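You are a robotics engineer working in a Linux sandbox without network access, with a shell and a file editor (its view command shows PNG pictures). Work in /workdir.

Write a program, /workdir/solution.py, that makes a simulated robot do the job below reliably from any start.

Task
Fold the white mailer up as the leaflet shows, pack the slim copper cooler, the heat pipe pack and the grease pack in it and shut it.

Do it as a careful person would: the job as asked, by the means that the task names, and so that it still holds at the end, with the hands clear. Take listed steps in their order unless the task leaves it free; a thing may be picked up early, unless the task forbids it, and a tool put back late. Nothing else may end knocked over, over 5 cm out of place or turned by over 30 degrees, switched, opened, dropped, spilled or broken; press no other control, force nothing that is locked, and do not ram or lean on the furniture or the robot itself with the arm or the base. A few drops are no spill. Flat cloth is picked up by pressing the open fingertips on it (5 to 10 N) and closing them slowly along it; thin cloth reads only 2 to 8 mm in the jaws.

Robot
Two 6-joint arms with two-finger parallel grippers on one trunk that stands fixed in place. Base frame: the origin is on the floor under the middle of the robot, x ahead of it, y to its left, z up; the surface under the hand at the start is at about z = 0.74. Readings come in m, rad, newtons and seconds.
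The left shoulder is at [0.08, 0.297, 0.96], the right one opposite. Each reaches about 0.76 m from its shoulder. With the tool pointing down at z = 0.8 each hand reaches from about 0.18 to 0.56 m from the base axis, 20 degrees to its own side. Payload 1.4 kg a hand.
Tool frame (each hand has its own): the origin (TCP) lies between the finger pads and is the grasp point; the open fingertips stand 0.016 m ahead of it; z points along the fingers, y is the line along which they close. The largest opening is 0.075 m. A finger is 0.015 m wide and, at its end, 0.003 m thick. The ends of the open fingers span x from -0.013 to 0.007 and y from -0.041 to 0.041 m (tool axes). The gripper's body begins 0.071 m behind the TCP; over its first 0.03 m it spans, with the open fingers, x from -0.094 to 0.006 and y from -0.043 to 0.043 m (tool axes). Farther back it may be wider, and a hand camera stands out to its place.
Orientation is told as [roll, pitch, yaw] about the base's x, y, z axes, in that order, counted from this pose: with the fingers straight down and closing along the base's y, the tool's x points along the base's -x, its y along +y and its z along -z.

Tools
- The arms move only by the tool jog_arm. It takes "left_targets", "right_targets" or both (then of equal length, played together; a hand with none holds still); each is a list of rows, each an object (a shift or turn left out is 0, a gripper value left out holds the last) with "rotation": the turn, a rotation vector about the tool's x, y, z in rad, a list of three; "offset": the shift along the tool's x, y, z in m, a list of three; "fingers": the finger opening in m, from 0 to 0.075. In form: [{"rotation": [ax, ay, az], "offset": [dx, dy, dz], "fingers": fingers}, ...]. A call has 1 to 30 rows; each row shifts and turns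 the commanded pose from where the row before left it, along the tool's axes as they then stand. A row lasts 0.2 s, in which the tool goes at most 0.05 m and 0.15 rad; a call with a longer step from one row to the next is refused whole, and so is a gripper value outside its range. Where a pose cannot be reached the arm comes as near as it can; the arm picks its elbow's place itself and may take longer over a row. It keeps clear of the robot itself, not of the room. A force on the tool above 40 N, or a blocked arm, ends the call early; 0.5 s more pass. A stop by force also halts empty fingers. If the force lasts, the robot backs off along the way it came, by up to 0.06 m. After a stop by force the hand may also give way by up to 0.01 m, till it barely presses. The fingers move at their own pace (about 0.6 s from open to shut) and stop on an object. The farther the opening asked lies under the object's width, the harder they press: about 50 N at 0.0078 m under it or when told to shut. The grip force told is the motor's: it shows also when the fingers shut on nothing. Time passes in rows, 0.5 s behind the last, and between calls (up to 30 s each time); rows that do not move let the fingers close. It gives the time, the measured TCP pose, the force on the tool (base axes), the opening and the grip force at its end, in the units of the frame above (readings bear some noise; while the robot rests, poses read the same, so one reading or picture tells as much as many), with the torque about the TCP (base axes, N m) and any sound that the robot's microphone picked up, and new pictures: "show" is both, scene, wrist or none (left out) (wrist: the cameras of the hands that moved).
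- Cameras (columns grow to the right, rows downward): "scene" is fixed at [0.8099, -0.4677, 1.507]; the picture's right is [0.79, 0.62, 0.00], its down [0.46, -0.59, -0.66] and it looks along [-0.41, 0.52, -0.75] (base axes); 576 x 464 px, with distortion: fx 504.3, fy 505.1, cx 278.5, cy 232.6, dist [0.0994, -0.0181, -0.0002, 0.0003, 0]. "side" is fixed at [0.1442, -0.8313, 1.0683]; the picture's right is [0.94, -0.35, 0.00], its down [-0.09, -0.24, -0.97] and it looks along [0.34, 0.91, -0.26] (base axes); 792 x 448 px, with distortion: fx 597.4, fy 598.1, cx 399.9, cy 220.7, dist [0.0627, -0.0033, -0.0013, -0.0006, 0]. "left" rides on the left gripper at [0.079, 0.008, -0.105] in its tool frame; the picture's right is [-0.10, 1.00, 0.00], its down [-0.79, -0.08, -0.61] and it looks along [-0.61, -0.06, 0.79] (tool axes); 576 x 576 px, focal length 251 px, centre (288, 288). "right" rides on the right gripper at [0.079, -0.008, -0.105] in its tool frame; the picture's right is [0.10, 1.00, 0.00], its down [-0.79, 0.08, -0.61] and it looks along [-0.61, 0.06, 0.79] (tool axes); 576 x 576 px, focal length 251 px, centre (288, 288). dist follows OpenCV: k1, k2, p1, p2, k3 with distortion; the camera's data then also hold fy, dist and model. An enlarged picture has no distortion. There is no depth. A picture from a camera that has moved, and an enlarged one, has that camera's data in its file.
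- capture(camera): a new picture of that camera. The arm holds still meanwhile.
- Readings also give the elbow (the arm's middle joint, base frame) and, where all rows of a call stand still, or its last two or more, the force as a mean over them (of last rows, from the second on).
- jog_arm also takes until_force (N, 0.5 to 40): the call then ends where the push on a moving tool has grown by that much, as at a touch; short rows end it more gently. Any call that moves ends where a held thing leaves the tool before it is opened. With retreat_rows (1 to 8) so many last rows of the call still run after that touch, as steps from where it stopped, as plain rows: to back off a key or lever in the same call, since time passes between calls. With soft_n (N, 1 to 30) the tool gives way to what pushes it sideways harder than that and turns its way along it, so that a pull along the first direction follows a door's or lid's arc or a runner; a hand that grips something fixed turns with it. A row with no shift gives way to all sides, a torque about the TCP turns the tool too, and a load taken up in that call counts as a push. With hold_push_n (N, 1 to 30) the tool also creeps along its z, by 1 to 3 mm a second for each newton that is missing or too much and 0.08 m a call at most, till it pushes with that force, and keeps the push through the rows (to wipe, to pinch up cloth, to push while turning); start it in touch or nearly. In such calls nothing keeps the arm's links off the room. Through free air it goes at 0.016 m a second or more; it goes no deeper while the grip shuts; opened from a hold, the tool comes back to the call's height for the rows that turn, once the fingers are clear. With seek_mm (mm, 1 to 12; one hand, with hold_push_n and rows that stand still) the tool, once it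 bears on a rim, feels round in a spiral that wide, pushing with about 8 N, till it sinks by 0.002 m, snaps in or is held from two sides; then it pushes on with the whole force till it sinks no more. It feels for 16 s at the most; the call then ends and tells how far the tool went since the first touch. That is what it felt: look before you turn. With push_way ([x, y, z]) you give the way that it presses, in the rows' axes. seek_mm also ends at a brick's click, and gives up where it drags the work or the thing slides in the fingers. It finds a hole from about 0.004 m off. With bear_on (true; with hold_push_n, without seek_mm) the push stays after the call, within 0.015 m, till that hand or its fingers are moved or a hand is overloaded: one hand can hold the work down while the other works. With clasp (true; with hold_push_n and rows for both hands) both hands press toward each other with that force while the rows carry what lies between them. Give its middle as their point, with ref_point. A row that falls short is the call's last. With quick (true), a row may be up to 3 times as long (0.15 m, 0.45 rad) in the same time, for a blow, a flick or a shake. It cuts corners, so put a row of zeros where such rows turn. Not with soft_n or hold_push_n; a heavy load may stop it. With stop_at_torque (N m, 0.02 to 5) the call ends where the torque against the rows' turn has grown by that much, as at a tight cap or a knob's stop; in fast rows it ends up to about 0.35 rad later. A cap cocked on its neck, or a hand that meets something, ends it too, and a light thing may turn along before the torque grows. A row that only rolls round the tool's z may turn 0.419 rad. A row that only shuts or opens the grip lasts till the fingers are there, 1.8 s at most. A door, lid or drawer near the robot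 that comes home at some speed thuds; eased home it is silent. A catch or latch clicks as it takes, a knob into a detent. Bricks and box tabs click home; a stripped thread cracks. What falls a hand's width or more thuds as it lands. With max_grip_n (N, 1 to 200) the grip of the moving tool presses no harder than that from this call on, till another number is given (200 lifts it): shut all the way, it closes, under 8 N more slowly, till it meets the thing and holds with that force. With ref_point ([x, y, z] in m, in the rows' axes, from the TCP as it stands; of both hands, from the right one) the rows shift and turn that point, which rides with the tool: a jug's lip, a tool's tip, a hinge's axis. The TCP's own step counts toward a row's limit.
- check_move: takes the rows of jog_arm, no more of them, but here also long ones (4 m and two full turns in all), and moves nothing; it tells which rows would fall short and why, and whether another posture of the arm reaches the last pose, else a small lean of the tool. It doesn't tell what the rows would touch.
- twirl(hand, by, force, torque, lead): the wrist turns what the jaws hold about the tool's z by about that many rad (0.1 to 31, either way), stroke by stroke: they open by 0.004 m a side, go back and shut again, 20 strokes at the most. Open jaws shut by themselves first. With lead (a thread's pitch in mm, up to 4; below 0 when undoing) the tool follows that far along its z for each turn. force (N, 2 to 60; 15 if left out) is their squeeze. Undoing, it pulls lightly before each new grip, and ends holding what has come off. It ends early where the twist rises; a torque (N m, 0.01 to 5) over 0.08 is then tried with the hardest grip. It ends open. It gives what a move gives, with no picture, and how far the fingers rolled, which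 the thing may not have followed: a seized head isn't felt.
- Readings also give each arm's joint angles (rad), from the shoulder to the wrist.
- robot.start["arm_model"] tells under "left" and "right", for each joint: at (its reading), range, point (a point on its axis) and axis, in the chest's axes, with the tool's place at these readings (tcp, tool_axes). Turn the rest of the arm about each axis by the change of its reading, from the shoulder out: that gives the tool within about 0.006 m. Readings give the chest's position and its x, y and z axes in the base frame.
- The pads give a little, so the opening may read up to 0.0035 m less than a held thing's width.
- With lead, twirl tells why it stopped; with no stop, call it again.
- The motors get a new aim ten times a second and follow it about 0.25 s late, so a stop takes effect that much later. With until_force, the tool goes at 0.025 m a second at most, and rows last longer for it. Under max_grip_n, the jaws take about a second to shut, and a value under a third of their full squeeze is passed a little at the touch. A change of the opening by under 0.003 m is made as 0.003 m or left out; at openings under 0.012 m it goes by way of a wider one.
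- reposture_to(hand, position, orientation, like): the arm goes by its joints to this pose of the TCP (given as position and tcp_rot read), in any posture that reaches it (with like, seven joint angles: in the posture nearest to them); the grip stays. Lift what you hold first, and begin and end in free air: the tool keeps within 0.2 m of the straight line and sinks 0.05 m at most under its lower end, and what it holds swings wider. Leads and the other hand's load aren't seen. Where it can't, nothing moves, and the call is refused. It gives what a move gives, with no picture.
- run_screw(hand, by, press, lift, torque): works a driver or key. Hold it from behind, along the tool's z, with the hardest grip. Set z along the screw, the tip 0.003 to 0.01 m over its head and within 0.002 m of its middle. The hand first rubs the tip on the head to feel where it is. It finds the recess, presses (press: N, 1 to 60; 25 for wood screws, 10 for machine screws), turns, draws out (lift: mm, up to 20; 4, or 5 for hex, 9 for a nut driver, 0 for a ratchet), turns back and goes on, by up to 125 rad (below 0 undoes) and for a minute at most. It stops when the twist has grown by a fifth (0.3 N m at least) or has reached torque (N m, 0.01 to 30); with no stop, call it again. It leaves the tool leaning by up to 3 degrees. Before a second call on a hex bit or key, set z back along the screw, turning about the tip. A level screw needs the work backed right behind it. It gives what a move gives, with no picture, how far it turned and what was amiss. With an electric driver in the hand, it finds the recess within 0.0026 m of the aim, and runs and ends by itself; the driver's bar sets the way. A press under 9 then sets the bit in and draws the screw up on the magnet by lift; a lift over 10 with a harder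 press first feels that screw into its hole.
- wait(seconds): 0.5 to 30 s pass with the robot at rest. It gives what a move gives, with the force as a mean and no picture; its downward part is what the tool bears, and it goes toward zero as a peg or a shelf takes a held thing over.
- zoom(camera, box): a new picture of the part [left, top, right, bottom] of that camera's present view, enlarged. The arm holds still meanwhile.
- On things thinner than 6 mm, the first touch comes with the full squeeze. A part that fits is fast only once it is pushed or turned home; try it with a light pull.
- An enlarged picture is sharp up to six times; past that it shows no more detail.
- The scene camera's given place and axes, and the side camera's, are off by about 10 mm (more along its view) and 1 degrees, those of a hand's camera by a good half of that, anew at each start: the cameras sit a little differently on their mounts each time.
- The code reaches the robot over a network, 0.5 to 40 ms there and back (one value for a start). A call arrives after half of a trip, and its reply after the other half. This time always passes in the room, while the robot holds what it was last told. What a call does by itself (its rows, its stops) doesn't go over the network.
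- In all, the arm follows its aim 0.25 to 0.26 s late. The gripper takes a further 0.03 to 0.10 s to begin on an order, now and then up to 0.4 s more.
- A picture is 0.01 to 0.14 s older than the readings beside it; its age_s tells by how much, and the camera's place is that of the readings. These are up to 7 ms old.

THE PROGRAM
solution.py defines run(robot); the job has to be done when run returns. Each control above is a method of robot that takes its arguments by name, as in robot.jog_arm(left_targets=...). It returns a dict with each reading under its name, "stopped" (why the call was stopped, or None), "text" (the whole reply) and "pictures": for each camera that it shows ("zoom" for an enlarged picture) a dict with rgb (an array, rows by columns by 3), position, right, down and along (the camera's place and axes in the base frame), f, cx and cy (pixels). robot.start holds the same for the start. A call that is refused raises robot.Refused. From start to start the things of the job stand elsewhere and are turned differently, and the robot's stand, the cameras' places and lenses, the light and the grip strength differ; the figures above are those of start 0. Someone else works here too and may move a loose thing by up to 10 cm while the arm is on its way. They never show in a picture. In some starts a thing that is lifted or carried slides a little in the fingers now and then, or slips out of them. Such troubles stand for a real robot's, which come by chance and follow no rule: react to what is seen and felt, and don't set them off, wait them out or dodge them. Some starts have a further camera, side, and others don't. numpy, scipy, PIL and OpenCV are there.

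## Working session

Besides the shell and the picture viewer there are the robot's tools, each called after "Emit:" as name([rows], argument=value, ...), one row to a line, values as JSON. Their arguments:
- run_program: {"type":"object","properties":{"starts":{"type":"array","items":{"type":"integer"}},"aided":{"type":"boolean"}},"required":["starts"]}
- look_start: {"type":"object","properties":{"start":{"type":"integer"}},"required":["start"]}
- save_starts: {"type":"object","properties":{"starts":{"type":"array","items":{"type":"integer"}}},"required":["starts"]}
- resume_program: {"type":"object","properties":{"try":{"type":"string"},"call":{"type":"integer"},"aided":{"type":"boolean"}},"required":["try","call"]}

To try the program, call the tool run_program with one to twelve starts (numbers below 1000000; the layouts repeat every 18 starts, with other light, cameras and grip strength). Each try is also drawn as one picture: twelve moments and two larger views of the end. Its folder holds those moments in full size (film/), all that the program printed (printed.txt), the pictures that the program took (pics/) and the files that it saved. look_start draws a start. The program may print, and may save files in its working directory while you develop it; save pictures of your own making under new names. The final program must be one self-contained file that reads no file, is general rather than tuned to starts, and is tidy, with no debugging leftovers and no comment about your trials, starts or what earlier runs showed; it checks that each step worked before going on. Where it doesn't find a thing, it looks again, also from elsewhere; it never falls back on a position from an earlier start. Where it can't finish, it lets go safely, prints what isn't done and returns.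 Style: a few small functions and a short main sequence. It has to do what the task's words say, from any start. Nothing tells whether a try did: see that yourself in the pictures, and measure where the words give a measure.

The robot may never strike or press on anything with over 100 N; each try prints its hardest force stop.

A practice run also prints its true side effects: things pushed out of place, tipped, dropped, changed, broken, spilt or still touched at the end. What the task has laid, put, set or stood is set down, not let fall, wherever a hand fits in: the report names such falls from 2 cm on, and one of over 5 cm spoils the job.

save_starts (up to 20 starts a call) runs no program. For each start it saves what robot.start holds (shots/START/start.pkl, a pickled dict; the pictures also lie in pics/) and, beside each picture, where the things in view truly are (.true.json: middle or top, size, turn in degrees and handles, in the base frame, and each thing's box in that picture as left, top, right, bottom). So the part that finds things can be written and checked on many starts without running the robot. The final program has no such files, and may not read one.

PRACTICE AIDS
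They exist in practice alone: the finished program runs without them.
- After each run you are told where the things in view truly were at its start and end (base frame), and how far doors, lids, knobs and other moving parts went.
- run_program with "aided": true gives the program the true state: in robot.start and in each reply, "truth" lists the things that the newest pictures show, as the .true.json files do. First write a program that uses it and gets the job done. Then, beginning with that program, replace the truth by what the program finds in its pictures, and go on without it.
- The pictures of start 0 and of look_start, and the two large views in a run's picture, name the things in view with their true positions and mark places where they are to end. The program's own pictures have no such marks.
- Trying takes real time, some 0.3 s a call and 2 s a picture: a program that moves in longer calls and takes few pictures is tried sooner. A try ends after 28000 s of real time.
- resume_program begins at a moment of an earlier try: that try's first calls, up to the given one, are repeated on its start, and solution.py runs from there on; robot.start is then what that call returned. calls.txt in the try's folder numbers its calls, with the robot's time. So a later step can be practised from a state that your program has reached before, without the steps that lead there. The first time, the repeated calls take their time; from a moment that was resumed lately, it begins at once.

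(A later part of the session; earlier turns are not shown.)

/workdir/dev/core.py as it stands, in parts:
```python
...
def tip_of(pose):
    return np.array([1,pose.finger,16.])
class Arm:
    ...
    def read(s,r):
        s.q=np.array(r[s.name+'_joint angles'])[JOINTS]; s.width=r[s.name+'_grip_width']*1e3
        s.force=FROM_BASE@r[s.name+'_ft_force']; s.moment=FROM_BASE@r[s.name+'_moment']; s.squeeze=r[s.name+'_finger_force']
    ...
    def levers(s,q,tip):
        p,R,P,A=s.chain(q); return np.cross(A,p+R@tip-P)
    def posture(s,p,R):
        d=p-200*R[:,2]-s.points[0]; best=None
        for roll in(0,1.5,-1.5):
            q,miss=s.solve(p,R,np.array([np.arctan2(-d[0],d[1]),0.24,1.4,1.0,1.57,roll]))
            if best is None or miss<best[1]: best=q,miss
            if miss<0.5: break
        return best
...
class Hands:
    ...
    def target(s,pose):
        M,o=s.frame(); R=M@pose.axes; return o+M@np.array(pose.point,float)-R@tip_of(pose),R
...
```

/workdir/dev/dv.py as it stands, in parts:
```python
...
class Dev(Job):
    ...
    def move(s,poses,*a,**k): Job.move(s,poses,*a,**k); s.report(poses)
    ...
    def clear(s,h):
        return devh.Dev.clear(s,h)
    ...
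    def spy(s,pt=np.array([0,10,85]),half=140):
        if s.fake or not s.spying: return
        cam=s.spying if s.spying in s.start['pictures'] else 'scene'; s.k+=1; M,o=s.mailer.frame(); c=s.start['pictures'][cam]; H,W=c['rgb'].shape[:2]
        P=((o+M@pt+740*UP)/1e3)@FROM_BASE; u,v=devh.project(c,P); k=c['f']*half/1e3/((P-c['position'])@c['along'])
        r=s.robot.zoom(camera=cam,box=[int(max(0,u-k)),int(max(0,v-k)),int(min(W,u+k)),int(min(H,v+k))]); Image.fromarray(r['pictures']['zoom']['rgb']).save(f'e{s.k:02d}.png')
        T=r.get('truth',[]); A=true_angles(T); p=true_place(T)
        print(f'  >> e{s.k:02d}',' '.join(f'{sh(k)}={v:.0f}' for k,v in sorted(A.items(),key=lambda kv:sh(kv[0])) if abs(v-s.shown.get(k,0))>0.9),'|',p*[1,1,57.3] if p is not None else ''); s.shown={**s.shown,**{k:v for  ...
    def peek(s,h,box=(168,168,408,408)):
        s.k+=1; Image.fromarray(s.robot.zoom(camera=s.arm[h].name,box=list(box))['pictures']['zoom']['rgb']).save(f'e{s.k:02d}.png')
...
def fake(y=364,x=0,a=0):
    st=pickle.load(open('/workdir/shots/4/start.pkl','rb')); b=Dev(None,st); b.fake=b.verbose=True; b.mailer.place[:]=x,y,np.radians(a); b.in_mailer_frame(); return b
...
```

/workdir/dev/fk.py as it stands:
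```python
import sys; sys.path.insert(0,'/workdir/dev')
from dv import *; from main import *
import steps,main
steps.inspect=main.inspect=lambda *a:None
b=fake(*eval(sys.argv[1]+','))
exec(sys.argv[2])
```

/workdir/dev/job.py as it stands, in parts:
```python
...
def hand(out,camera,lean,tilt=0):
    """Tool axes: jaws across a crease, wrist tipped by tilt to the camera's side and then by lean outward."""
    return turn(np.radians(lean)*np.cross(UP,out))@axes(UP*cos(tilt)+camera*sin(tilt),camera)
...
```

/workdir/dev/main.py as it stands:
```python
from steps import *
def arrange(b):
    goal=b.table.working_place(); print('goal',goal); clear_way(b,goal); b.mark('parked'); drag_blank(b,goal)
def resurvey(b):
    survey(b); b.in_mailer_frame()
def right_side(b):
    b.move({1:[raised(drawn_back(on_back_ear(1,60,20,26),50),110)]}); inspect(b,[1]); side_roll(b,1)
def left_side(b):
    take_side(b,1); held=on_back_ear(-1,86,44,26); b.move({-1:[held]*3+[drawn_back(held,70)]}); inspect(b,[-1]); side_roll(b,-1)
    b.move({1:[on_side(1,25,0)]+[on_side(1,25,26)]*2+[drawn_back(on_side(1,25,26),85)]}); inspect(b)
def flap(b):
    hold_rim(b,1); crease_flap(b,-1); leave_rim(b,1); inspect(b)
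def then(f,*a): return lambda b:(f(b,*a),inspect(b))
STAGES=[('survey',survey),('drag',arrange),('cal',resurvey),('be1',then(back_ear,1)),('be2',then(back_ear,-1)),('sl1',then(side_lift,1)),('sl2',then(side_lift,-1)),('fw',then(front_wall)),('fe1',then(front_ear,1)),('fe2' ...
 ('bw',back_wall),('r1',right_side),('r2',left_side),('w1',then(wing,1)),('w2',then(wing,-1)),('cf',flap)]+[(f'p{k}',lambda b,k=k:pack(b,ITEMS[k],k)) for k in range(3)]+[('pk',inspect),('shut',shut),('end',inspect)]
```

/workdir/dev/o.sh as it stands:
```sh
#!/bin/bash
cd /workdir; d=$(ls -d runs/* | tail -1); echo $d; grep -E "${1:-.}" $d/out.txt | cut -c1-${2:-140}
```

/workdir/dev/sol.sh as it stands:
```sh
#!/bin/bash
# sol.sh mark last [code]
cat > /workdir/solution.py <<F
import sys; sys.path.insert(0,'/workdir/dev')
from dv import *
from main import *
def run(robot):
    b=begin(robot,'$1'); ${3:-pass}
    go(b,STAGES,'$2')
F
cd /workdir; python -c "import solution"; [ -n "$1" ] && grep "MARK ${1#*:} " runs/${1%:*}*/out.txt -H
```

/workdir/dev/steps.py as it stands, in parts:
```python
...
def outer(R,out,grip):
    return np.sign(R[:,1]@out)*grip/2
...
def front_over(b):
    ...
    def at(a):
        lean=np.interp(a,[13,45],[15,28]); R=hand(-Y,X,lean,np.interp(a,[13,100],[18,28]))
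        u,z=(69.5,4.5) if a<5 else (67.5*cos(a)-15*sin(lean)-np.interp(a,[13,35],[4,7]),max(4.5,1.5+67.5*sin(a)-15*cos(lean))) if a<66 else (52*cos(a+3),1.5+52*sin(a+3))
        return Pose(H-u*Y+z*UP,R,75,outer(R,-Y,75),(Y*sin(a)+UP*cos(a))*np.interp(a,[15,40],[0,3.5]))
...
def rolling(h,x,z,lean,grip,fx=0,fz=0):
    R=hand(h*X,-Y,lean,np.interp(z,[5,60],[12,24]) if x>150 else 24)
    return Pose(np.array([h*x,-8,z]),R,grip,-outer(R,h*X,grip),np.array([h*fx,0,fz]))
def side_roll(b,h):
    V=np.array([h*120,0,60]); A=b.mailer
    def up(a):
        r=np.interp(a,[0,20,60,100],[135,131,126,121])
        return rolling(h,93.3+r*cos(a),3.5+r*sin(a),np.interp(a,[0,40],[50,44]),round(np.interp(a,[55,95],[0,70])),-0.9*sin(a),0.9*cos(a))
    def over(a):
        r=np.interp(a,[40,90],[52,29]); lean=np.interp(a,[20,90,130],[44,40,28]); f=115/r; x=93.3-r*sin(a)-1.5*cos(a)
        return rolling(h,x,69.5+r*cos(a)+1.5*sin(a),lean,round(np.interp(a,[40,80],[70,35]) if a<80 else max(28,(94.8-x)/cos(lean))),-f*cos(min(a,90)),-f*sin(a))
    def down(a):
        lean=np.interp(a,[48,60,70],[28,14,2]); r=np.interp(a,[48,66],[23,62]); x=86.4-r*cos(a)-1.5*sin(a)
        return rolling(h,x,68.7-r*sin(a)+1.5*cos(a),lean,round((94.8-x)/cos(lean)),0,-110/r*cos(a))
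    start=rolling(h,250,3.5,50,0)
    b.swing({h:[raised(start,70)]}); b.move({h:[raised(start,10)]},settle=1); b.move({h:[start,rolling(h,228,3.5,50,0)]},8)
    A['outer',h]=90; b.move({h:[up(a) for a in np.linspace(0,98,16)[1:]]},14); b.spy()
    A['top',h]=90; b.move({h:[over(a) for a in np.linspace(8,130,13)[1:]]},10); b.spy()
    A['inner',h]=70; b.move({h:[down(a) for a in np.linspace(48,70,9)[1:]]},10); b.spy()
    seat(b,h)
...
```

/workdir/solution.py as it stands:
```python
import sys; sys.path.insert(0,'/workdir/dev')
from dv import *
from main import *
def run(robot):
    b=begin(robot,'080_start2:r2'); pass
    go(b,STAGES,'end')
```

```bash
cd /workdir; dev/o.sh . 120 | tail -22 | tr -s ' ' | tr '\n' ' '
```

```text
 >> e10 Fl=101 L=26 w-=88 | [ 7. 377. -2.]  >> e11 Fl=106 L=32 w-=92 | [ 7. 377. -2.]  >> e12 Fl=109 L=40 w+=88 w-=96 | [ 7. 377. -2.]  >> e13 L=44 | [ 7. 377. -2.]  >> e14 L=46 | [ 7. 377. -2.]  >> e15 L=51 w-=97 | [ 7. 377. -2.]  >> e16 Fl=110 L=55 | [ 7. 377. -2.]  >> e17 L=60 w-=98 | [ 7. 377. -2.]  >> e18 B=89 L=62 | [ 7. 377. -2.]  >> e19 Fl=111 L=66 w-=100 | [ 7. 377. -2.]  >> e20 L=69 w-=101 | [ 7. 377. -2.]  >> e21 Fl=110 L=72 w-=102 | [ 7. 377. -2.]  >> e22 L=74 w-=104 | [ 7. 377. -2.]  >> e23 Fl=102 L=73 | [ 7. 377. -2.]  >> e24 | [ 7. 377. -2.]  >> e25 | [ 7. 377. -2.]  >> e26 B=91 Fl=88 L=92 t-=94 w+=89 w-=89 | [ 7. 377. -2.]  >> e27 | [ 7. 377. -2.] ----- MARK shut call 991 t 900 inspect [-0.4 -0.5 0.3] [88.6 88.5 74.6 81.2 84. 75.4]  >> n28 t=912 place-true [ 0.2 -13.9 0.1]  ----- MARK end call 1006 t 912 
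```

```bash
cd /workdir; sed -i 's/def shut(b,h=1,x=88):/def shut(b,h=1,x=88.5):/' dev/steps.py; dev/sol.sh 080_start2:r2 end
```

```text
runs/080_start2/out.txt:----- MARK r2 call 713 t 668
```

Emit:
resume_program(try="080_start2", call=713, aided=true)

```text
start 2: the program ran to its end; ended at 1007 s after 351 calls; force stops 0; side effects: none; picture: runs/087_start2/film.png
truly, at the start (base frame, m): white mailer middle [0.361, 0.12, 0.741], turned -117.0 degrees; slim copper cooler middle [0.249, 0.358, 0.748], turned -173.0 degrees; white mailer inside top [0.365, 0.118, 0.743], turned -117.0 degrees; heat pipe pack middle [0.463, -0.206, 0.748], turned -147.0 degrees; grease pack middle [0.441, 0.445, 0.748], turned -70.0 degrees; white mailer right wall top middle [0.287, -0.027, 0.741], turned to 0.0 degrees (shut 90.0, open 0.0); white mailer right inner wall middle [0.271, -0.06, 0.741], turned to 0.0 degrees (shut 90.0, open 0.0); white mailer left front ear middle [0.333, 0.263, 0.741], turned to -0.0 degrees (shut 90.0, open 0.0); white mailer right outer wall middle [0.304, 0.006, 0.741], turned to -0.0 degrees (shut 90.0, open 0.0); white mailer right front ear middle [0.23, 0.057, 0.741], turned to -0.0 degrees (shut 90.0, open 0.0); white mailer right back ear middle [0.389, -0.023, 0.741], turned to 0.0 degrees (shut 90.0, open 0.0); white mailer left outer wall middle [0.418, 0.234, 0.741], turned to -0.0 degrees (shut 90.0, open 0.0); white mailer left wall top middle [0.435, 0.267, 0.741], turned to 0.0 degrees (shut 90.0, open 0.0); white mailer front wall middle [0.28, 0.16, 0.741], turned to 0.0 degrees (shut 90.0, open 0.0); white mailer left inner wall middle [0.451, 0.3, 0.741], turned to 0.0 degrees (shut 90.0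, open 0.0); white mailer right lid wing middle [0.473, -0.056, 0.741], turned to 0.0 degrees (shut 90.0, open 0.0)
truly, at the end (base frame, m): slim copper cooler middle [0.37, -0.002, 0.751], turned 92.0 degrees; heat pipe pack middle [0.376, 0.0, 0.767], turned -89.0 degrees; grease pack middle [0.373, 0.001, 0.783], turned 92.0 degrees; white mailer right wall top middle [0.373, -0.089, 0.809], turned to 93.0 degrees (shut 90.0, open 0.0); white mailer left wall top middle [0.369, 0.091, 0.809], turned to 93.1 degrees (shut 90.0, open 0.0); white mailer right lid wing middle [0.375, -0.082, 0.782], turned to 89.1 degrees (shut 90.0, open 0.0); white mailer right front ear middle [0.341, -0.09, 0.774], turned to 89.5 degrees (shut 90.0, open 0.0); white mailer left lid wing middle [0.371, 0.083, 0.782], turned to 89.1 degrees (shut 90.0, open 0.0); white mailer right outer wall middle [0.373, -0.093, 0.776], turned to 89.6 degrees (shut 90.0, open 0.0); white mailer right inner wall middle [0.373, -0.086, 0.776], turned to 86.4 degrees (shut 90.0, open 0.0); white mailer left front ear middle [0.337, 0.09, 0.774], turned to 89.5 degrees (shut 90.0, open 0.0); white mailer left outer wall middle [0.369, 0.094, 0.776], turned to 89.6 degrees (shut 90.0, open 0.0); white mailer left inner wall middle [0.369, 0.087, 0.776], turned to 86.3 degrees (shut 90.0, open 0.0); white mailer lid middle [0.371, 0.001, 0.807], turned to 91.5 degrees (shut 90.0, open 0.0); white mailer right back ear middle [0.404, -0.089, 0.774], turned to 89.5 degrees (shut 90.0, open 0.0); white mailer front wall middle [0.314, -0.001, 0.775], turned to 89.4 degrees (shut 90.0, open 0.0)
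truly, parts that move: white mailer right wall top turns from 90 (shut) to 0 (open) degrees: 0 at the start, 0 to 94.1 on the way, 93 at the end; white mailer right inner wall turns from 90 (shut) to 0 (open) degrees: 0 at the start, 0 to 98.1 on the way, 86.4 at the end; white mailer left front ear turns from 90 (shut) to 0 (open) degrees: -0 at the start, -0 to 90.1 on the way, 89.5 at the end; white mailer right outer wall turns from 90 (shut) to 0 (open) degrees: -0 at the start, -0 to 90.4 on the way, 89.6 at the end; white mailer right front ear turns from 90 (shut) to 0 (open) degrees: -0 at the start, -0 to 90 on the way, 89.5 at the end; white mailer right back ear turns from 90 (shut) to 0 (open) degrees: 0 at the start, 0 to 90.1 on the way, 89.5 at the end; white mailer left outer wall turns from 90 (shut) to 0 (open) degrees: -0 at the start, -0 to 90.4 on the way, 89.6 at the end; white mailer left wall top turns from 90 (shut) to 0 (open) degrees: 0 at the start, 0 to 94.1 on the way, 93.1 at the end
```

```bash
cd /workdir; dev/o.sh . 130 | tr -s ' '
```

```text
runs/087_start2
inspect [-0.8 -0.1 -0.3] [78.8 77. 80.6 70.4 84. 77.5]
 >> n01 t=716 place-true [ 2.2 -15.6 -0.2] Fl=-9/-9 i-=86/89 t-=93/96 w+=87/85
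----- MARK w1 call 755 t 716
inspect [0.7 0.1 0.1] [84.5 90.4 79.2 80.8 80.6 85. ]
 >> n02 t=765 place-true [ 2.9 -15.5 -0.2] i+=86/83 t+=93/56 w-=87/86
----- MARK w2 call 797 t 765
inspect [ 0.2 0.3 -0.2] [89.6 90.2 77.6 79.9 86.4 83.3]
 >> n03 t=809 place-true [ 3. -15.2 -0.3] Fl=58/57 L=-41/-39
----- MARK cf call 835 t 809
 seek slim copper cooler 82 [-351.5 313.5 91.5]
 pick slim copper cooler -1 12 77 [-351. 315.5 91.5] [0.5 2. 0. ]
 width 50.0
 packed True
----- MARK p0 call 903 t 865
 pick heat pipe pack 1 20 76 [400.5 427. 90. ] [2. 0.5 0. ]
 width 35.9
 packed True
----- MARK p1 call 935 t 893
 pick grease pack -1 20 44 [-442. 430. 18.5] [-2. 1. 0.]
 width 27.799999999999997
 packed True
----- MARK p2 call 969 t 927
inspect [-0.2 -1.8 -0. ] [88.5 89.8 80.6 81.4 83.5 80.1]
 >> n07 t=940 place-true [ 2.8 -16. -0.4] 
----- MARK pk call 984 t 940
----- MARK shut call 1049 t 994
inspect [ 0.8 -0.5 0.2] [86.8 84.4 74.8 86.5 81.8 80.3]
 >> n08 t=1007 place-true [ 3.6 -15.4 -0.2] B=91/90 Fl=88/84 L=92/85 w+=89/88 w-=89/88
----- MARK end call 1064 t 1007
```

```bash
cd /workdir; grep -v "^inspect" runs/080_start11/out.txt | tr -s ' ' | cut -c1-150 | grep -v "MARK\|aim\|^blank" | tail -32; grep MARK runs/080_start11/out.txt | tr '\n' ' '; python - <<'E'
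s=open('/workdir/dev/steps.py').read()
s=s.replace("lean=np.interp(a,[13,45],[15,28]);","lean=np.interp(a,[13,45],[np.interp(b.mailer.place[1],[340,360],[4,15]),np.interp(b.mailer.place[1],[340,360],[22,28])]);")
open('/workdir/dev/steps.py','w').write(s)
E
python dev/fk.py 340 "b.mailer['front']=14; front_over(b)" | grep R | cut -c1-120
```

```text
 >> n10 t=237 place-true [-4.6 1.5 0. ] 
survey 1.18 [ -0.4 345.2 -1. ] [89.6 89.6 89.9 90.5 90.8] 0.9436835239815373
 >> n11 t=278 place-true [-4.4 3.2 0. ] 
 slim copper cooler 88 [-383. 275. 63.]
 heat pipe pack 82 [395.5 427.5 90. ]
 grease pack 64 [-418. 457. 128.5]
 edge 176.0
 prise ('back ear', 1) lean 2.8 w 44.0 True True
 >> n12 t=317 place-true [-4. 3. 0.7] be+=12/12
 >> n13 t=350 place-true [-3.8 4.1 0.7] be+=93/95
 prise ('back ear', -1) lean 2.8 w 44.8 True True
 >> n14 t=381 place-true [-3.4 3.1 -0.2] be-=12/12
 >> n15 t=415 place-true [-3.8 2.8 -0.2] be-=93/93
 prise ('inner', 1) lean 1.6 w 59.1 True True
 >> n16 t=448 place-true [-3.6 3.3 0.7] i+=11/15
 prise ('inner', -1) lean 1.6 w 57.8 True True
 >> n17 t=480 place-true [-3.1 3. -0.1] i-=11/11
 prise front lean 2.2 w 59.7 True True
 >> n18 t=519 place-true [-3.3 3.6 0.6] F=16/15
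{h:s.line(h,p,step) for h,p in poses.items()},settle,**options)
 ~~~~~~^^^^^^^^^^^^^^^^^^^^^^^^^^^^^^^^^^^^^^^^^^^^^^^^^^^^^^^^^^^^^^^^
 File "/workdir/dev/dv.py", line 23, in play
 if not s.fake: return Job.play(s,paths,settle,**o)
 ~~~~~~~~^^^^^^^^^^^^^^^^^^^^
 File "/workdir/dev/core.py", line 144, in play
 while not s.send({h:s.arm[h].rows(path) for h,path in paths.items()},**options):
 ~~~~~~^^^^^^^^^^^^^^^^^^^^^^^^^^^^^^^^^^^^^^^^^^^^^^^^^^^^^^^^^^^^^^^
 File "/workdir/dev/core.py", line 136, in send
 if 'every row' not in text: raise Trouble(text[:200])
 ^^^^^^^^^^^^^^^^^^^^^^^^^
core.Trouble: right hand would fall short: row 1, 2, 3 (row 1: the arm would meet the robot's body; short by 0.004 m and 0.0 rad; no clear posture rea

----- MARK survey call 60 t 42 ----- MARK parked call 88 t 73 ----- MARK drag call 240 t 237 ----- MARK cal call 300 t 278 ----- MARK be1 call 363 t 350 ----- MARK be2 call 426 t 415 ----- MARK sl1 call 460 t 448 ----- MARK sl2 call 494 t 480 R [  55. -126.   60.] q [52, 12, 131, 21, 82, -37] ARM:27
L [-22.  22.  60.] q [32, 34, 103, 29, 73, 35] ARM:27
R [  55. -126.   12.] q [52, 20, 134, 9, 82, -37] F:3(f+1 t4) ARM:28
L [-22.  22.   8.] q [32, 41, 106, 19, 73, 35] ARM:28
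R [  55. -126.    4.] q [52, 22, 135, 7, 82, -37] F:3(f+1 t12) ARM:28
L [-22.  22.   2.] q [32, 41, 106, 18, 73, 35] ARM:28
R [  55. -116.    4.] q [51, 22, 134, 6, 83, -38] F:-1(f+1 t12) ARM:28
L [-22.  22.   2.] q [32, 41, 106, 18, 73, 35] ARM:28
R [  55. -110.   14.] q [53, 18, 137, 3, 86, -38] F:-1(f+1 t0) ARM:35
L [-22.  22.   2.] q [32, 41, 106, 18, 73, 35] ARM:35
R [  55. -100.   27.] q [54, 13, 141, -1, 91, -39] 
R [ 55. -87.  39.] q [54, 10, 143, -4, 93, -41] 
R [ 55. -73.  51.] q [51, 8, 142, -3, 90, -44] 
R [ 55. -54.  53.] q [47, 9, 140, -4, 86, -48] 
R [ 55. -36.  49.] q [43, 12, 139, -6, 83, -50] 
R [ 55. -22.  41.] q [42, 16, 137, -7, 82, -52] 
R [ 55. -15.  33.] q [41, 18, 136, -9, 82, -52] ARM:45
L [-22.  22.   2.] q [32, 41, 106, 18, 73, 35] ARM:45
R [ 55. -10.  25.] q [40, 20, 135, -10, 82, -53] ARM:40
L [-22.  22.   2.] q [32, 41, 106, 18, 73, 35] ARM:40
R [55. -9. 22.] q [40, 21, 135, -11, 81, -53] ARM:38
L [-22.  22.   2.] q [32, 41, 106, 18, 73, 35] ARM:38
R [ 55. -76.  47.] q [51, 9, 142, -3, 91, -44] 
R [ 55. -76. 110.] q [51, -1, 135, 14, 91, -44] 
```

```bash
cd /workdir; dev/sol.sh 080_start11:sl2 end
```

```text
runs/080_start11/out.txt:----- MARK sl2 call 494 t 480
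```

Emit:
resume_program(try="080_start11", call=494, aided=true)

```text
start 11: the program ran to its end; ended at 488 s after 10 calls; force stops 1, the hardest at 40 N; side effects: none; picture: runs/088_start11/film.png
truly, at the start (base frame, m): white mailer middle [0.394, 0.074, 0.741], turned 95.0 degrees; slim copper cooler middle [0.273, 0.38, 0.748], turned -28.0 degrees; white mailer inside top [0.39, 0.074, 0.743], turned 95.0 degrees; heat pipe pack middle [0.391, -0.262, 0.748], turned 59.0 degrees; grease pack middle [0.455, 0.414, 0.748], turned 38.0 degrees; white mailer right wall top middle [0.38, 0.238, 0.741], turned to 0.0 degrees (shut 90.0, open 0.0); white mailer right back ear middle [0.295, 0.181, 0.741], turned to 0.0 degrees (shut 90.0, open 0.0); white mailer left back ear middle [0.315, -0.048, 0.741], turned to 0.0 degrees (shut 90.0, open 0.0); white mailer left lid wing middle [0.224, -0.048, 0.741], turned to 0.0 degrees (shut 90.0, open 0.0); white mailer right outer wall middle [0.383, 0.201, 0.741], turned to -0.0 degrees (shut 90.0, open 0.0); white mailer right inner wall middle [0.377, 0.275, 0.741], turned to 0.0 degrees (shut 90.0, open 0.0); white mailer back wall middle [0.303, 0.066, 0.741], turned to -0.0 degrees (shut 90.0, open 0.0); white mailer lid middle [0.215, 0.059, 0.741], turned to -0.0 degrees (shut 90.0, open 0.0); white mailer right lid wing middle [0.206, 0.166, 0.741], turned to 0.0 degrees (shut 90.0, open 0.0); white mailer left outer wall middle [0.405, -0.053, 0.741], turned to -0.0 degrees (shut 90.0, open 0.0); white mailer right front ear middle [0.473, 0.196, 0.741], turned to -0.0 degrees (shut 90.0, open 0.0)
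truly, at the end (base frame, m): white mailer middle [0.337, -0.003, 0.742], turned -91.0 degrees; slim copper cooler middle [0.273, 0.38, 0.748], turned -28.0 degrees; white mailer inside top [0.341, -0.004, 0.743], turned -91.0 degrees; heat pipe pack middle [0.422, -0.401, 0.748], turned 0.0 degrees; grease pack middle [0.455, 0.414, 0.748], turned 38.0 degrees; white mailer right front ear middle [0.245, -0.116, 0.742], turned to 0.0 degrees (shut 90.0, open 0.0); white mailer front wall middle [0.247, -0.001, 0.742], turned to 0.0 degrees (shut 90.0, open 0.0); white mailer right outer wall middle [0.334, -0.131, 0.742], turned to 0.0 degrees (shut 90.0, open 0.0); white mailer right wall top middle [0.333, -0.168, 0.742], turned to 0.0 degrees (shut 90.0, open 0.0); white mailer left inner wall middle [0.342, 0.198, 0.748], turned to 10.7 degrees (shut 90.0, open 0.0); white mailer right inner wall middle [0.332, -0.204, 0.748], turned to 10.8 degrees (shut 90.0, open 0.0); white mailer left wall top middle [0.341, 0.161, 0.742], turned to 0.2 degrees (shut 90.0, open 0.0); white mailer left front ear middle [0.251, 0.114, 0.742], turned to 0.0 degrees (shut 90.0, open 0.0); white mailer right back ear middle [0.424, -0.094, 0.767], turned to 92.9 degrees (shut 90.0, open 0.0); white mailer back wall middle [0.428, -0.006, 0.742], turned to -0.0 degrees (shut 90.0, open 0.0); white mailer left outer wall middle [0.34, 0.124, 0.742], turned to -0.0 degrees (shut 90.0, open 0.0)
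truly, parts that move: white mailer right wall top turns from 90 (shut) to 0 (open) degrees: 0 at the start, -0.1 to 1 on the way, 0 at the end; white mailer right back ear turns from 90 (shut) to 0 (open) degrees: 0 at the start, 0 to 159 on the way, 92.9 at the end; white mailer left back ear turns from 90 (shut) to 0 (open) degrees: 0 at the start, 0 to 159.8 on the way, 93.2 at the end; white mailer left lid wing turns from 90 (shut) to 0 (open) degrees: 0 at the start, 0 to 0 on the way, 0 at the end; white mailer right outer wall turns from 90 (shut) to 0 (open) degrees: -0 at the start, -0 to 0.1 on the way, 0 at the end; white mailer right inner wall turns from 90 (shut) to 0 (open) degrees: 0 at the start, 0 to 31.8 on the way, 10.8 at the end; white mailer back wall turns from 90 (shut) to 0 (open) degrees: -0 at the start, -0 to -0 on the way, -0 at the end; white mailer lid turns from 90 (shut) to 0 (open) degrees: -0 at the start, -0 to -0 on the way, 0 at the end
```

```bash
cd /workdir; dev/o.sh . 200 | tr -s ' ' | grep -v MARK
```

```text
runs/088_start11
 STOPPED stopped in row 4 (right hand): the force on the tool passed its limit at 40 N (the readings are from after the stop); the commanded pose is now the measured one
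FAILED Trouble('stopped in row 4 (right hand): the force on the tool passed its limit at 40 N (the readings are from after the stop); the commanded pose is now the measured one') ['<lambda>:13', 'fron
```

```bash
cd /workdir; cat runs/088_start11/out.txt | tail -1 | cut -c180-400; tail -11 runs/088_start11/calls.txt | tr '\n' ';'; cat > /tmp/a.py <<'E'
import sys; sys.path.insert(0,'/workdir/dev')
from dv import *
for y in(340,364,398):
    b=fake(y)
    for name,hinge,out,camera,length,tilt in(('front',np.array([70,-56.5,0]),-Y,X,67.5,0),('ear',np.array([90,76,0]),X,-Y,52.7,15),('inner',np.array([168.2,0,0]),X,-Y,66.3,0)):
        grip=length-3; k=outer(hand(out,camera,0,tilt),out,grip); pose=Pose(hinge+out*(length+4),hand(out,camera,5,tilt),grip,k); a=b.arm[1]
        q,miss=a.posture(*b.target(pose)); J=a.levers(q,tip_of(pose)); C=J.T@(J/STIFFNESS[:,None]); a.q=a.goal=q; a.grip=grip
        print(y,name,'1/Czz',round(1/C[2,2],2),'K z-col',(np.linalg.inv(C)[:,2]).round(2),b.clear(1))
E
python /tmp/a.py; grep -h -B1 -A8 "^ *R \[ *70. *-128. *8" runs/0[4-7]*/out.txt | tr -s ' ' | tail -12
```

```text
['<lambda>:13', 'front_wall:50', 'prise:10', 'prise1:16', 'move:14', 'move:167', 'play:23', 'play:145']
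494 480.5 s capture;495 480.6 s check_move;496 483.9 s jog_arm;497 484.0 s check_move;498 485.3 s jog_arm;499 485.4 s check_move;500 486.1 s jog_arm;501 486.1 s check_move;502 486.9 s jog_arm;503 486.9 s check_move;504 488.1 s jog_arm;340 front 1/Czz 0.81 K z-col [ 0.1 -0.1  1. ] BEAM:9(rail)
340 ear 1/Czz 0.39 K z-col [ 0.1 -0.3  0.7] 
340 inner 1/Czz 0.75 K z-col [ 0.  -0.1  0.9] 
364 front 1/Czz 0.73 K z-col [ 0.1 -0.1  0.9] 
364 ear 1/Czz 0.35 K z-col [ 0.1 -0.3  0.6] 
364 inner 1/Czz 0.64 K z-col [ 0.  -0.1  0.8] 
398 front 1/Czz 0.63 K z-col [ 0.1 -0.1  0.8] 
398 ear 1/Czz 0.3 K z-col [ 0.1 -0.2  0.5] 
398 inner 1/Czz 0.52 K z-col [ 0.  -0.1  0.6] 
```

View /workdir/runs/088_start11/film.png

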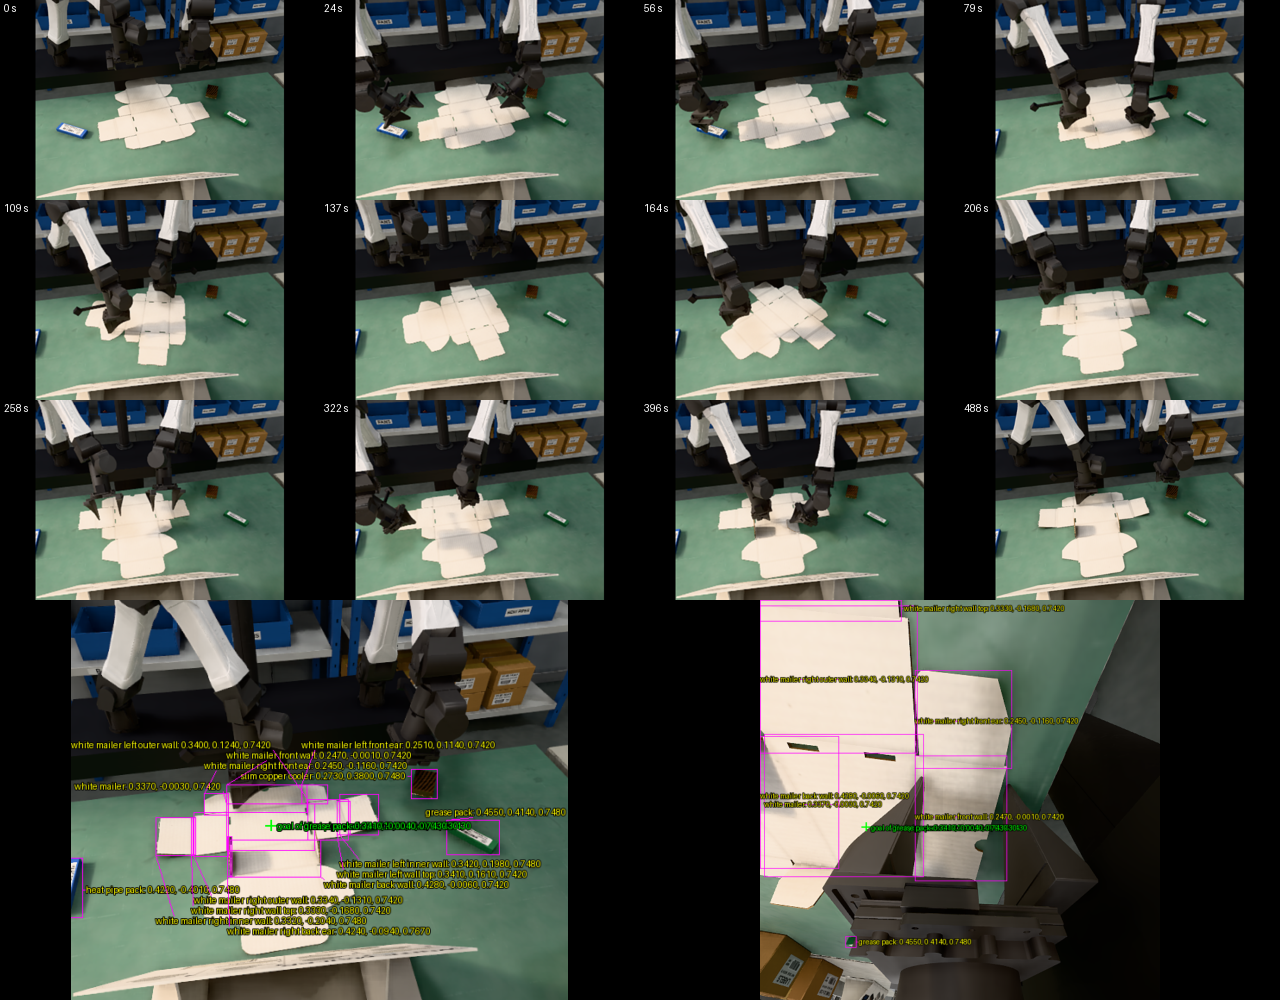

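```bash
cd /workdir; grep -h -E "\-18\.\] e" runs/0[5-7]*/out.txt | tr -s ' ' | awk '{k=$3 $4} c[k]++<4' | cut -c1-100 | head -24; dev/sol.sh 080_start11:sl2 fw "b.verbose=True"
```

```text
runs/080_start11/out.txt:----- MARK sl2 call 494 t 480
```

```bash
cd /workdir; grep -l -E "\-1[0-9]\. *\] e" runs/*/out.txt | tail -5; grep -h -E "\-1[5-9]\. *\] e" runs/*/out.txt | tr -s ' ' | tail -14 | cut -c1-100
```

```text
runs/029_start4/out.txt
runs/030_start4/out.txt
runs/031_start4/out.txt
runs/032_start4/out.txt
runs/033_start4/out.txt
R [ 70. -128. -18.] e [ 1.7 -2.2 16.7] F [ 5. -6. 14.] w 64.6/0 t 128
R [ 70. -128. -18.] e [ 0.7 -0.4 17. ] F [ 1. -6. 14.] w 59.7/10 t 134
R [ 70. -66. -17.] e [ 1.1 1.6 21.9] F [ 4. -7. 11.] w 59.7/10 t 138
R [ 70. -128. -18.] e [ 1.8 -2.5 16.9] F [ 0. -1. 18.] w 64.6/0 t 126
R [ 70. -128. -18.] e [ 1.1 -1.8 17.1] F [ 5. -4. 15.] w 64.6/0 t 127
R [ 70. -128. -18.] e [ 1.7 -2.2 16.7] F [ 5. -6. 14.] w 64.6/0 t 128
R [ 70. -128. -18.] e [ 0.7 -0.4 17. ] F [ 1. -6. 14.] w 59.7/10 t 134
R [ 70. -66. -17.] e [ 1.1 1.6 21.9] F [ 4. -7. 11.] w 59.7/10 t 138
R [ 70. -128. -18.] e [ 2.4 -1.5 17.3] F [ 4. -2. 18.] w 64.6/0 t 126
R [ 70. -128. -18.] e [ 2.9 -0.6 16.9] F [ 4. -3. 14.] w 64.6/0 t 127
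R [ 70. -128. -18.] e [ 2.9 -1.2 16.9] F [ 5. -3. 15.] w 64.6/0 t 128
R [ 70. -128. -18.] e [ 2.7 -0.6 17.2] F [ 4. -7. 14.] w 64.6/0 t 129
R [ 70. -128. -18.] e [ 2.3 0.6 17.2] F [ 5. -7. 15.] w 61.6/7 t 135
R [ 72. -64. -17.] e [ 1. 1.3 21.2] F [ 5. -6. 11.] w 61.6/6 t 139
```

Emit:
resume_program(try="080_start11", call=494, aided=true)

```text
start 11: the program ran to its end; ended at 560 s after 80 calls; force stops 0; side effects: none; picture: runs/089_start11/film.png
truly, at the start (base frame, m): white mailer middle [0.394, 0.074, 0.741], turned 95.0 degrees; slim copper cooler middle [0.273, 0.38, 0.748], turned -28.0 degrees; white mailer inside top [0.39, 0.074, 0.743], turned 95.0 degrees; heat pipe pack middle [0.391, -0.262, 0.748], turned 59.0 degrees; grease pack middle [0.455, 0.414, 0.748], turned 38.0 degrees; white mailer right wall top middle [0.38, 0.238, 0.741], turned to 0.0 degrees (shut 90.0, open 0.0); white mailer right back ear middle [0.295, 0.181, 0.741], turned to 0.0 degrees (shut 90.0, open 0.0); white mailer left back ear middle [0.315, -0.048, 0.741], turned to 0.0 degrees (shut 90.0, open 0.0); white mailer left lid wing middle [0.224, -0.048, 0.741], turned to 0.0 degrees (shut 90.0, open 0.0); white mailer right outer wall middle [0.383, 0.201, 0.741], turned to -0.0 degrees (shut 90.0, open 0.0); white mailer right inner wall middle [0.377, 0.275, 0.741], turned to 0.0 degrees (shut 90.0, open 0.0); white mailer back wall middle [0.303, 0.066, 0.741], turned to -0.0 degrees (shut 90.0, open 0.0); white mailer lid middle [0.215, 0.059, 0.741], turned to -0.0 degrees (shut 90.0, open 0.0); white mailer right lid wing middle [0.206, 0.166, 0.741], turned to 0.0 degrees (shut 90.0, open 0.0); white mailer left outer wall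 middle [0.405, -0.053, 0.741], turned to -0.0 degrees (shut 90.0, open 0.0); white mailer right front ear middle [0.473, 0.196, 0.741], turned to -0.0 degrees (shut 90.0, open 0.0)
truly, at the end (base frame, m): white mailer middle [0.338, -0.004, 0.741], turned -91.0 degrees; slim copper cooler middle [0.273, 0.38, 0.748], turned -28.0 degrees; white mailer inside top [0.342, -0.004, 0.743], turned -91.0 degrees; heat pipe pack middle [0.422, -0.401, 0.748], turned 0.0 degrees; grease pack middle [0.455, 0.414, 0.748], turned 38.0 degrees; white mailer left inner wall middle [0.341, 0.197, 0.748], turned to 10.7 degrees (shut 90.0, open 0.0); white mailer right inner wall middle [0.336, -0.205, 0.748], turned to 10.8 degrees (shut 90.0, open 0.0); white mailer right wall top middle [0.336, -0.169, 0.742], turned to 0.0 degrees (shut 90.0, open 0.0); white mailer left wall top middle [0.34, 0.161, 0.742], turned to 0.2 degrees (shut 90.0, open 0.0); white mailer left front ear middle [0.269, 0.107, 0.775], turned to -37.2 degrees (shut 90.0, open 0.0); white mailer right front ear middle [0.266, -0.113, 0.775], turned to -37.2 degrees (shut 90.0, open 0.0); white mailer right outer wall middle [0.336, -0.132, 0.742], turned to 0.0 degrees (shut 90.0, open 0.0); white mailer left outer wall middle [0.34, 0.123, 0.741], turned to -0.0 degrees (shut 90.0, open 0.0); white mailer right back ear middle [0.426, -0.094, 0.767], turned to 92.9 degrees (shut 90.0, open 0.0); white mailer left back ear middle [0.428, 0.083, 0.767], turned to 93.2 degrees (shut 90.0, open 0.0); white mailer front wall middle [0.283, -0.004, 0.775], turned to 91.9 degrees (shut 90.0, open 0.0)
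truly, parts that move: white mailer right wall top turns from 90 (shut) to 0 (open) degrees: 0 at the start, 0 to 0 on the way, 0 at the end; white mailer right back ear turns from 90 (shut) to 0 (open) degrees: 0 at the start, 0 to 92.9 on the way, 92.9 at the end; white mailer left back ear turns from 90 (shut) to 0 (open) degrees: 0 at the start, 0 to 93.2 on the way, 93.2 at the end; white mailer left lid wing turns from 90 (shut) to 0 (open) degrees: 0 at the start, 0 to 0 on the way, 0 at the end; white mailer right outer wall turns from 90 (shut) to 0 (open) degrees: -0 at the start, -0 to -0 on the way, 0 at the end; white mailer right inner wall turns from 90 (shut) to 0 (open) degrees: 0 at the start, 0 to 10.8 on the way, 10.8 at the end; white mailer back wall turns from 90 (shut) to 0 (open) degrees: -0 at the start, -0 to -0 on the way, 0 at the end; white mailer lid turns from 90 (shut) to 0 (open) degrees: -0 at the start, -0 to -0 on the way, -0 at the end
```

```bash
cd /workdir; dev/o.sh . 200 | tr -s ' ' | head -40
```

```text
runs/089_start11
R [ 70. -128. 60.] e [ 2.5 -1.5 -2.9] F [ 6. -3. 1.] w 64.5/0 t 484
L [-270. -20. 130.] e [-1. -2.1 -3.9] F [-0. -7. -1.] w 0.0/38 t 484
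R [ 70. -128. 8.] e [-0. 0.4 -1. ] F [-1. 1. -5.] w 64.5/0 t 487
R [ 70. -128. -18.] e [ 1. -0.8 17.1] F [ 2. -0. 21.] w 64.5/0 t 488
R [ 70. -128. -18.] e [ 0.8 -0.2 17.2] F [ 5. -3. 17.] w 64.5/0 t 489
R [ 70. -128. -18.] e [ 0.8 -0.3 17.2] F [ 4. -5. 17.] w 64.5/0 t 490
R [ 70. -128. -18.] e [ 0.1 0.8 17.3] F [ 1. -4. 17.] w 59.4/9 t 496
R [ 70. -65. -17.] e [-0. 2.2 24.4] F [ 3. -3. 13.] w 59.1/9 t 501
R [ 70. -65. 11.] e [-2. 1.1 -0.7] F [-5. 6. -4.] w 67.5/0 t 507
R [ 70. -65. 105.] e [ 1.1 -0.3 0.6] F [-5. 5. 0.] w 67.5/0 t 509
 prise front lean 2.2 w 59.4 True True
R [125 320 200] e [ 0.5 0. -3. ] F [-1. -1. -4.] w 74.5/0 t 512
L [-125 320 200] e [ 0.6 -2.8 -1.7] F [-4. -5. -1.] w 75.1/0 t 512
R [200 350 150] e [-1.7 -1. -0.6] F [-2. 6. 1.] w 74.5/0 t 517
L [-200 350 150] e [-1.2 -0.6 -0.4] F [2. 6. 2.] w 75.1/0 t 517
inspect [-0. 0.2 -0.4] [97.4 96.1 98.5 96.4]
 >> n01 t=518 place-true [-3.1 3.2 0.5] F=16/15
R [ 55. -126. 60.] e [ 2.4 -1.1 -1.8] F [0. 1. 4.] w 74.5/0 t 523
L [-22. 22. 60.] e [-1.8 -2.5 -2.7] F [-4. -7. 2.] w 0.0/35 t 523
R [ 55. -126. 12.] e [ 2.4 -1.9 -2. ] F [ 1. -1. -5.] w 74.5/0 t 525
L [-22. 22. 8.] e [-1.7 -3.7 -2.3] F [ 0. -0. -2.] w 0.0/35 t 525
R [ 55. -126. 4.] e [ 2.1 -1. -2.7] F [1. 1. 4.] w 74.5/0 t 527
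L [-22. 22. 2.] e [-3.6 -3.7 -1.8] F [-3. 0. 23.] w 0.0/34 t 527
R [ 55. -116. 4.] e [ 3.9 -3.6 -2.7] F [-5. 2. -4.] w 74.8/1 t 528
L [-26. 18. 0.] e [0.4 1.4 1.5] F [ 1. 4. 18.] w 0.0/34 t 528
R [ 55. -110. 14.] e [ 2.8 -5.4 -0.7] F [-4. 3. -4.] w 74.8/1 t 529
L [-26. 18. 0.] e [0.6 1.7 1.5] F [ 1. 3. 17.] w 0.0/35 t 529
R [ 55. -100. 27.] e [ 3.2 -5.1 -0.3] F [-6. 0. -3.] w 75.1/2 t 530
L [-26. 18. 0.] e [0.3 1.3 1.4] F [-0. 1. 17.] w 0.0/35 t 530
R [ 55. -87. 39.] e [ 3.4 -1.5 0.8] F [-6. -2. -4.] w 75.1/2 t 532
L [-26. 18. 0.] e [0. 0.9 1.4] F [-2. 0. 18.] w 0.0/34 t 532
R [ 55. -73. 51.] e [ 2.1 -0.3 -2.2] F [-2. -4. -9.] w 75.1/2 t 533
L [-26. 18. 0.] e [-0. 0.1 0.7] F [-0. 0. 18.] w 0.0/35 t 533
R [ 55. -54. 53.] e [ 3.9 -3.3 -1.8] F [ 7. -9. 4.] w 74.8/2 t 534
L [-26. 18. 0.] e [0.6 1.1 0.9] F [-1. 2. 18.] w 0.0/34 t 534
R [ 55. -36. 49.] e [ 3.9 -0.1 -1.6] F [ 6. -8. 3.] w 74.8/2 t 536
L [-26. 18. 0.] e [0.6 1.2 0.7] F [-1. 4. 18.] w 0.0/35 t 536
R [ 55. -22. 41.] e [ 2.3 0.5 -1.5] F [ 4. -9. 4.] w 74.8/1 t 537
L [-26. 18. 0.] e [0.9 1. 0.8] F [-1. 3. 20.] w 0.0/34 t 537
```

```bash
cd /workdir; sed -n '/MARK cal/,$p' runs/080_start3/out.txt | tr -s ' ' | cut -c1-140 | grep -v "^ File\|~~~\|\^\^\^" | head -52; grep -h "SOUND" runs/0[6-9]*/out.txt | sort | uniq -c
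```

```text
----- MARK cal call 566 t 498
 prise ('back ear', 1) lean 2.8 w 43.0 True True
inspect [ 1. -1.2 0.6] [97.8 96. 97. 96.5]
 >> n26 t=536 place-true [-1.1 0.3 -0.2] be+=12/11
inspect [0.4 0.3 0. ] [96.1 95.5 97.2 97.2]
 >> n27 t=568 place-true [-0.6 0.5 -0.2] be+=93/93
----- MARK be1 call 629 t 568
 prise ('back ear', -1) lean 2.2 w 42.8 True True
inspect [-0.2 -1.2 -0.9] [96.4 97.3 97.7 98.2]
 >> n28 t=599 place-true [ 0.1 0.3 -0. ] be-=11/12
inspect [-0.2 0.4 0. ] [96.3 90.8 97.8 99.2]
 >> n29 t=632 place-true [-0.1 0.7 -0. ] be-=92/91
----- MARK be2 call 694 t 632
 prise ('inner', 1) lean 2.2 w 57.4 True True
inspect [ 0.6 -1. 0.3] [96.6 92.1 97.8 95.1]
 >> n30 t=663 place-true [-0.5 0.7 0.3] i+=9/12
----- MARK sl1 call 726 t 663
 prise ('inner', -1) lean 1.0 w 57.2 True True
inspect [-1.1 -1.1 -0.4] [96.5 91.5 98.9 98.3]
 >> n31 t=696 place-true [-0.6 0.6 -0.1] i-=8/9
----- MARK sl2 call 762 t 696
 UNREACHABLE 1 [ 74. -66. 10.] 4.5 [ 37. 62. 65. 81. 69. -57.]
 UNREACHABLE 1 [ 74. -66. 10.] 4.5 [ 37. 62. 65. 81. 69. -57.]
 UNREACHABLE 1 [ 74. -66. 10.] 4.5 [ 37. 62. 65. 81. 69. -57.]
 UNREACHABLE 1 [ 74. -66. 13.] 6.6 [ 37. 62. 65. 81. 69. -57.]
 prise front lean 5 w 57.4 True False
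inspect [ 0.4 -0.1 -0. ] [98. 93. 96.1 98.3]
 >> n32 t=733 place-true [-0.2 1.5 -0.2] F=18/18
inspect [-0.1 -0.1 0. ] [96.5 88.8 85.6 95.5]
 >> n33 t=772 place-true [-0.3 0.4 -0.1] F=92/90 fe+=-38/-1 fe-=-38/-1
----- MARK fw call 838 t 772
inspect [0.3 0.2 0. ] [95.4 89.1 88.5 92.5]
 >> n34 t=807 place-true [ 0. 0.6 -0.1] F=85/85 fe+=88/89
----- MARK fe1 call 871 t 807
inspect [ 0.8 -0.2 0.2] [96.2 91. 92.6 86.7]
 >> n35 t=842 place-true [0.8 0.4 0.1] fe-=88/86
----- MARK fe2 call 904 t 842
----- MARK bw call 948 t 876
inspect [-0.4 -1.7 -3.1] [57.5 68.9]
 >> n36 t=885 place-true [-2.6 13.8 -4.1] B=84/86 be+=91/95 be-=88/91
 STOPPED stopped in row 13 (right hand): the held thing left the tool; the commanded pose is now the measured one
 SOUND click, click
----- MARK r1 call 990 t 919
inspect [-2.8 -3.6 1.4] [85.7 77.5]
 >> n37 t=936 place-true [-0.4 3.2 0.4] B=86/89 F=88/86 be-=91/93 fe+=90/88 i+=91/90 o+=90/89 t+=90/90
inspect [ 2.3 -1.1 0.9] [87.6 66.9 72.9 63.3 81.4 73.9]
 >> n38 t=985 place-true [1.9 2.1 1.3] be-=75/87 fe-=70/84
----- MARK r2 call 1055 t 985
inspect [-2.3 2.7 -1.9] [89.4 83.5 77.4 63.9 82.9 81.9]
 >> n39 t=1035 place-true [1.7 1.8 0.4] B=89/87 Fl=-8/-8 L=0/3 w+=84/84
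----- MARK w1 call 1097 t 1035
 UNREACHABLE -1 [-178. 59. 234.] 24.6 [ 11. 36. 55. 81. 61. -84.]
      5    SOUND click, click
```

```bash
cd /workdir; python - <<'E'
s=open('dev/steps.py').read()
s=s.replace("b.move({h:[start,rolling(h,228,3.5,50,0)]},8)","b.move({h:[start]},8); b.peek(h,(228,190,348,310)); b.move({h:[rolling(h,228,3.5,50,0)]},8); b.peek(h,(228,190,348,310)); b.spy()")
s=s.replace("A['outer',h]=90; b.move({h:[up(a) for a in np.linspace(0,98,16)[1:]]},14); b.spy()","A['outer',h]=90; U=[up(a) for a in np.linspace(0,98,16)[1:]]; b.move({h:U[:2]},14); b.peek(h,(228,190,348,310)); b.spy(); b.move({h:U[2:]},14); b.spy()")
open('dev/steps.py','w').write(s)
E
dev/sol.sh 080_start3:r1 r2 "b.verbose=True; b.spying='side'"
```

```text
runs/080_start3/out.txt:----- MARK r1 call 990 t 919
```

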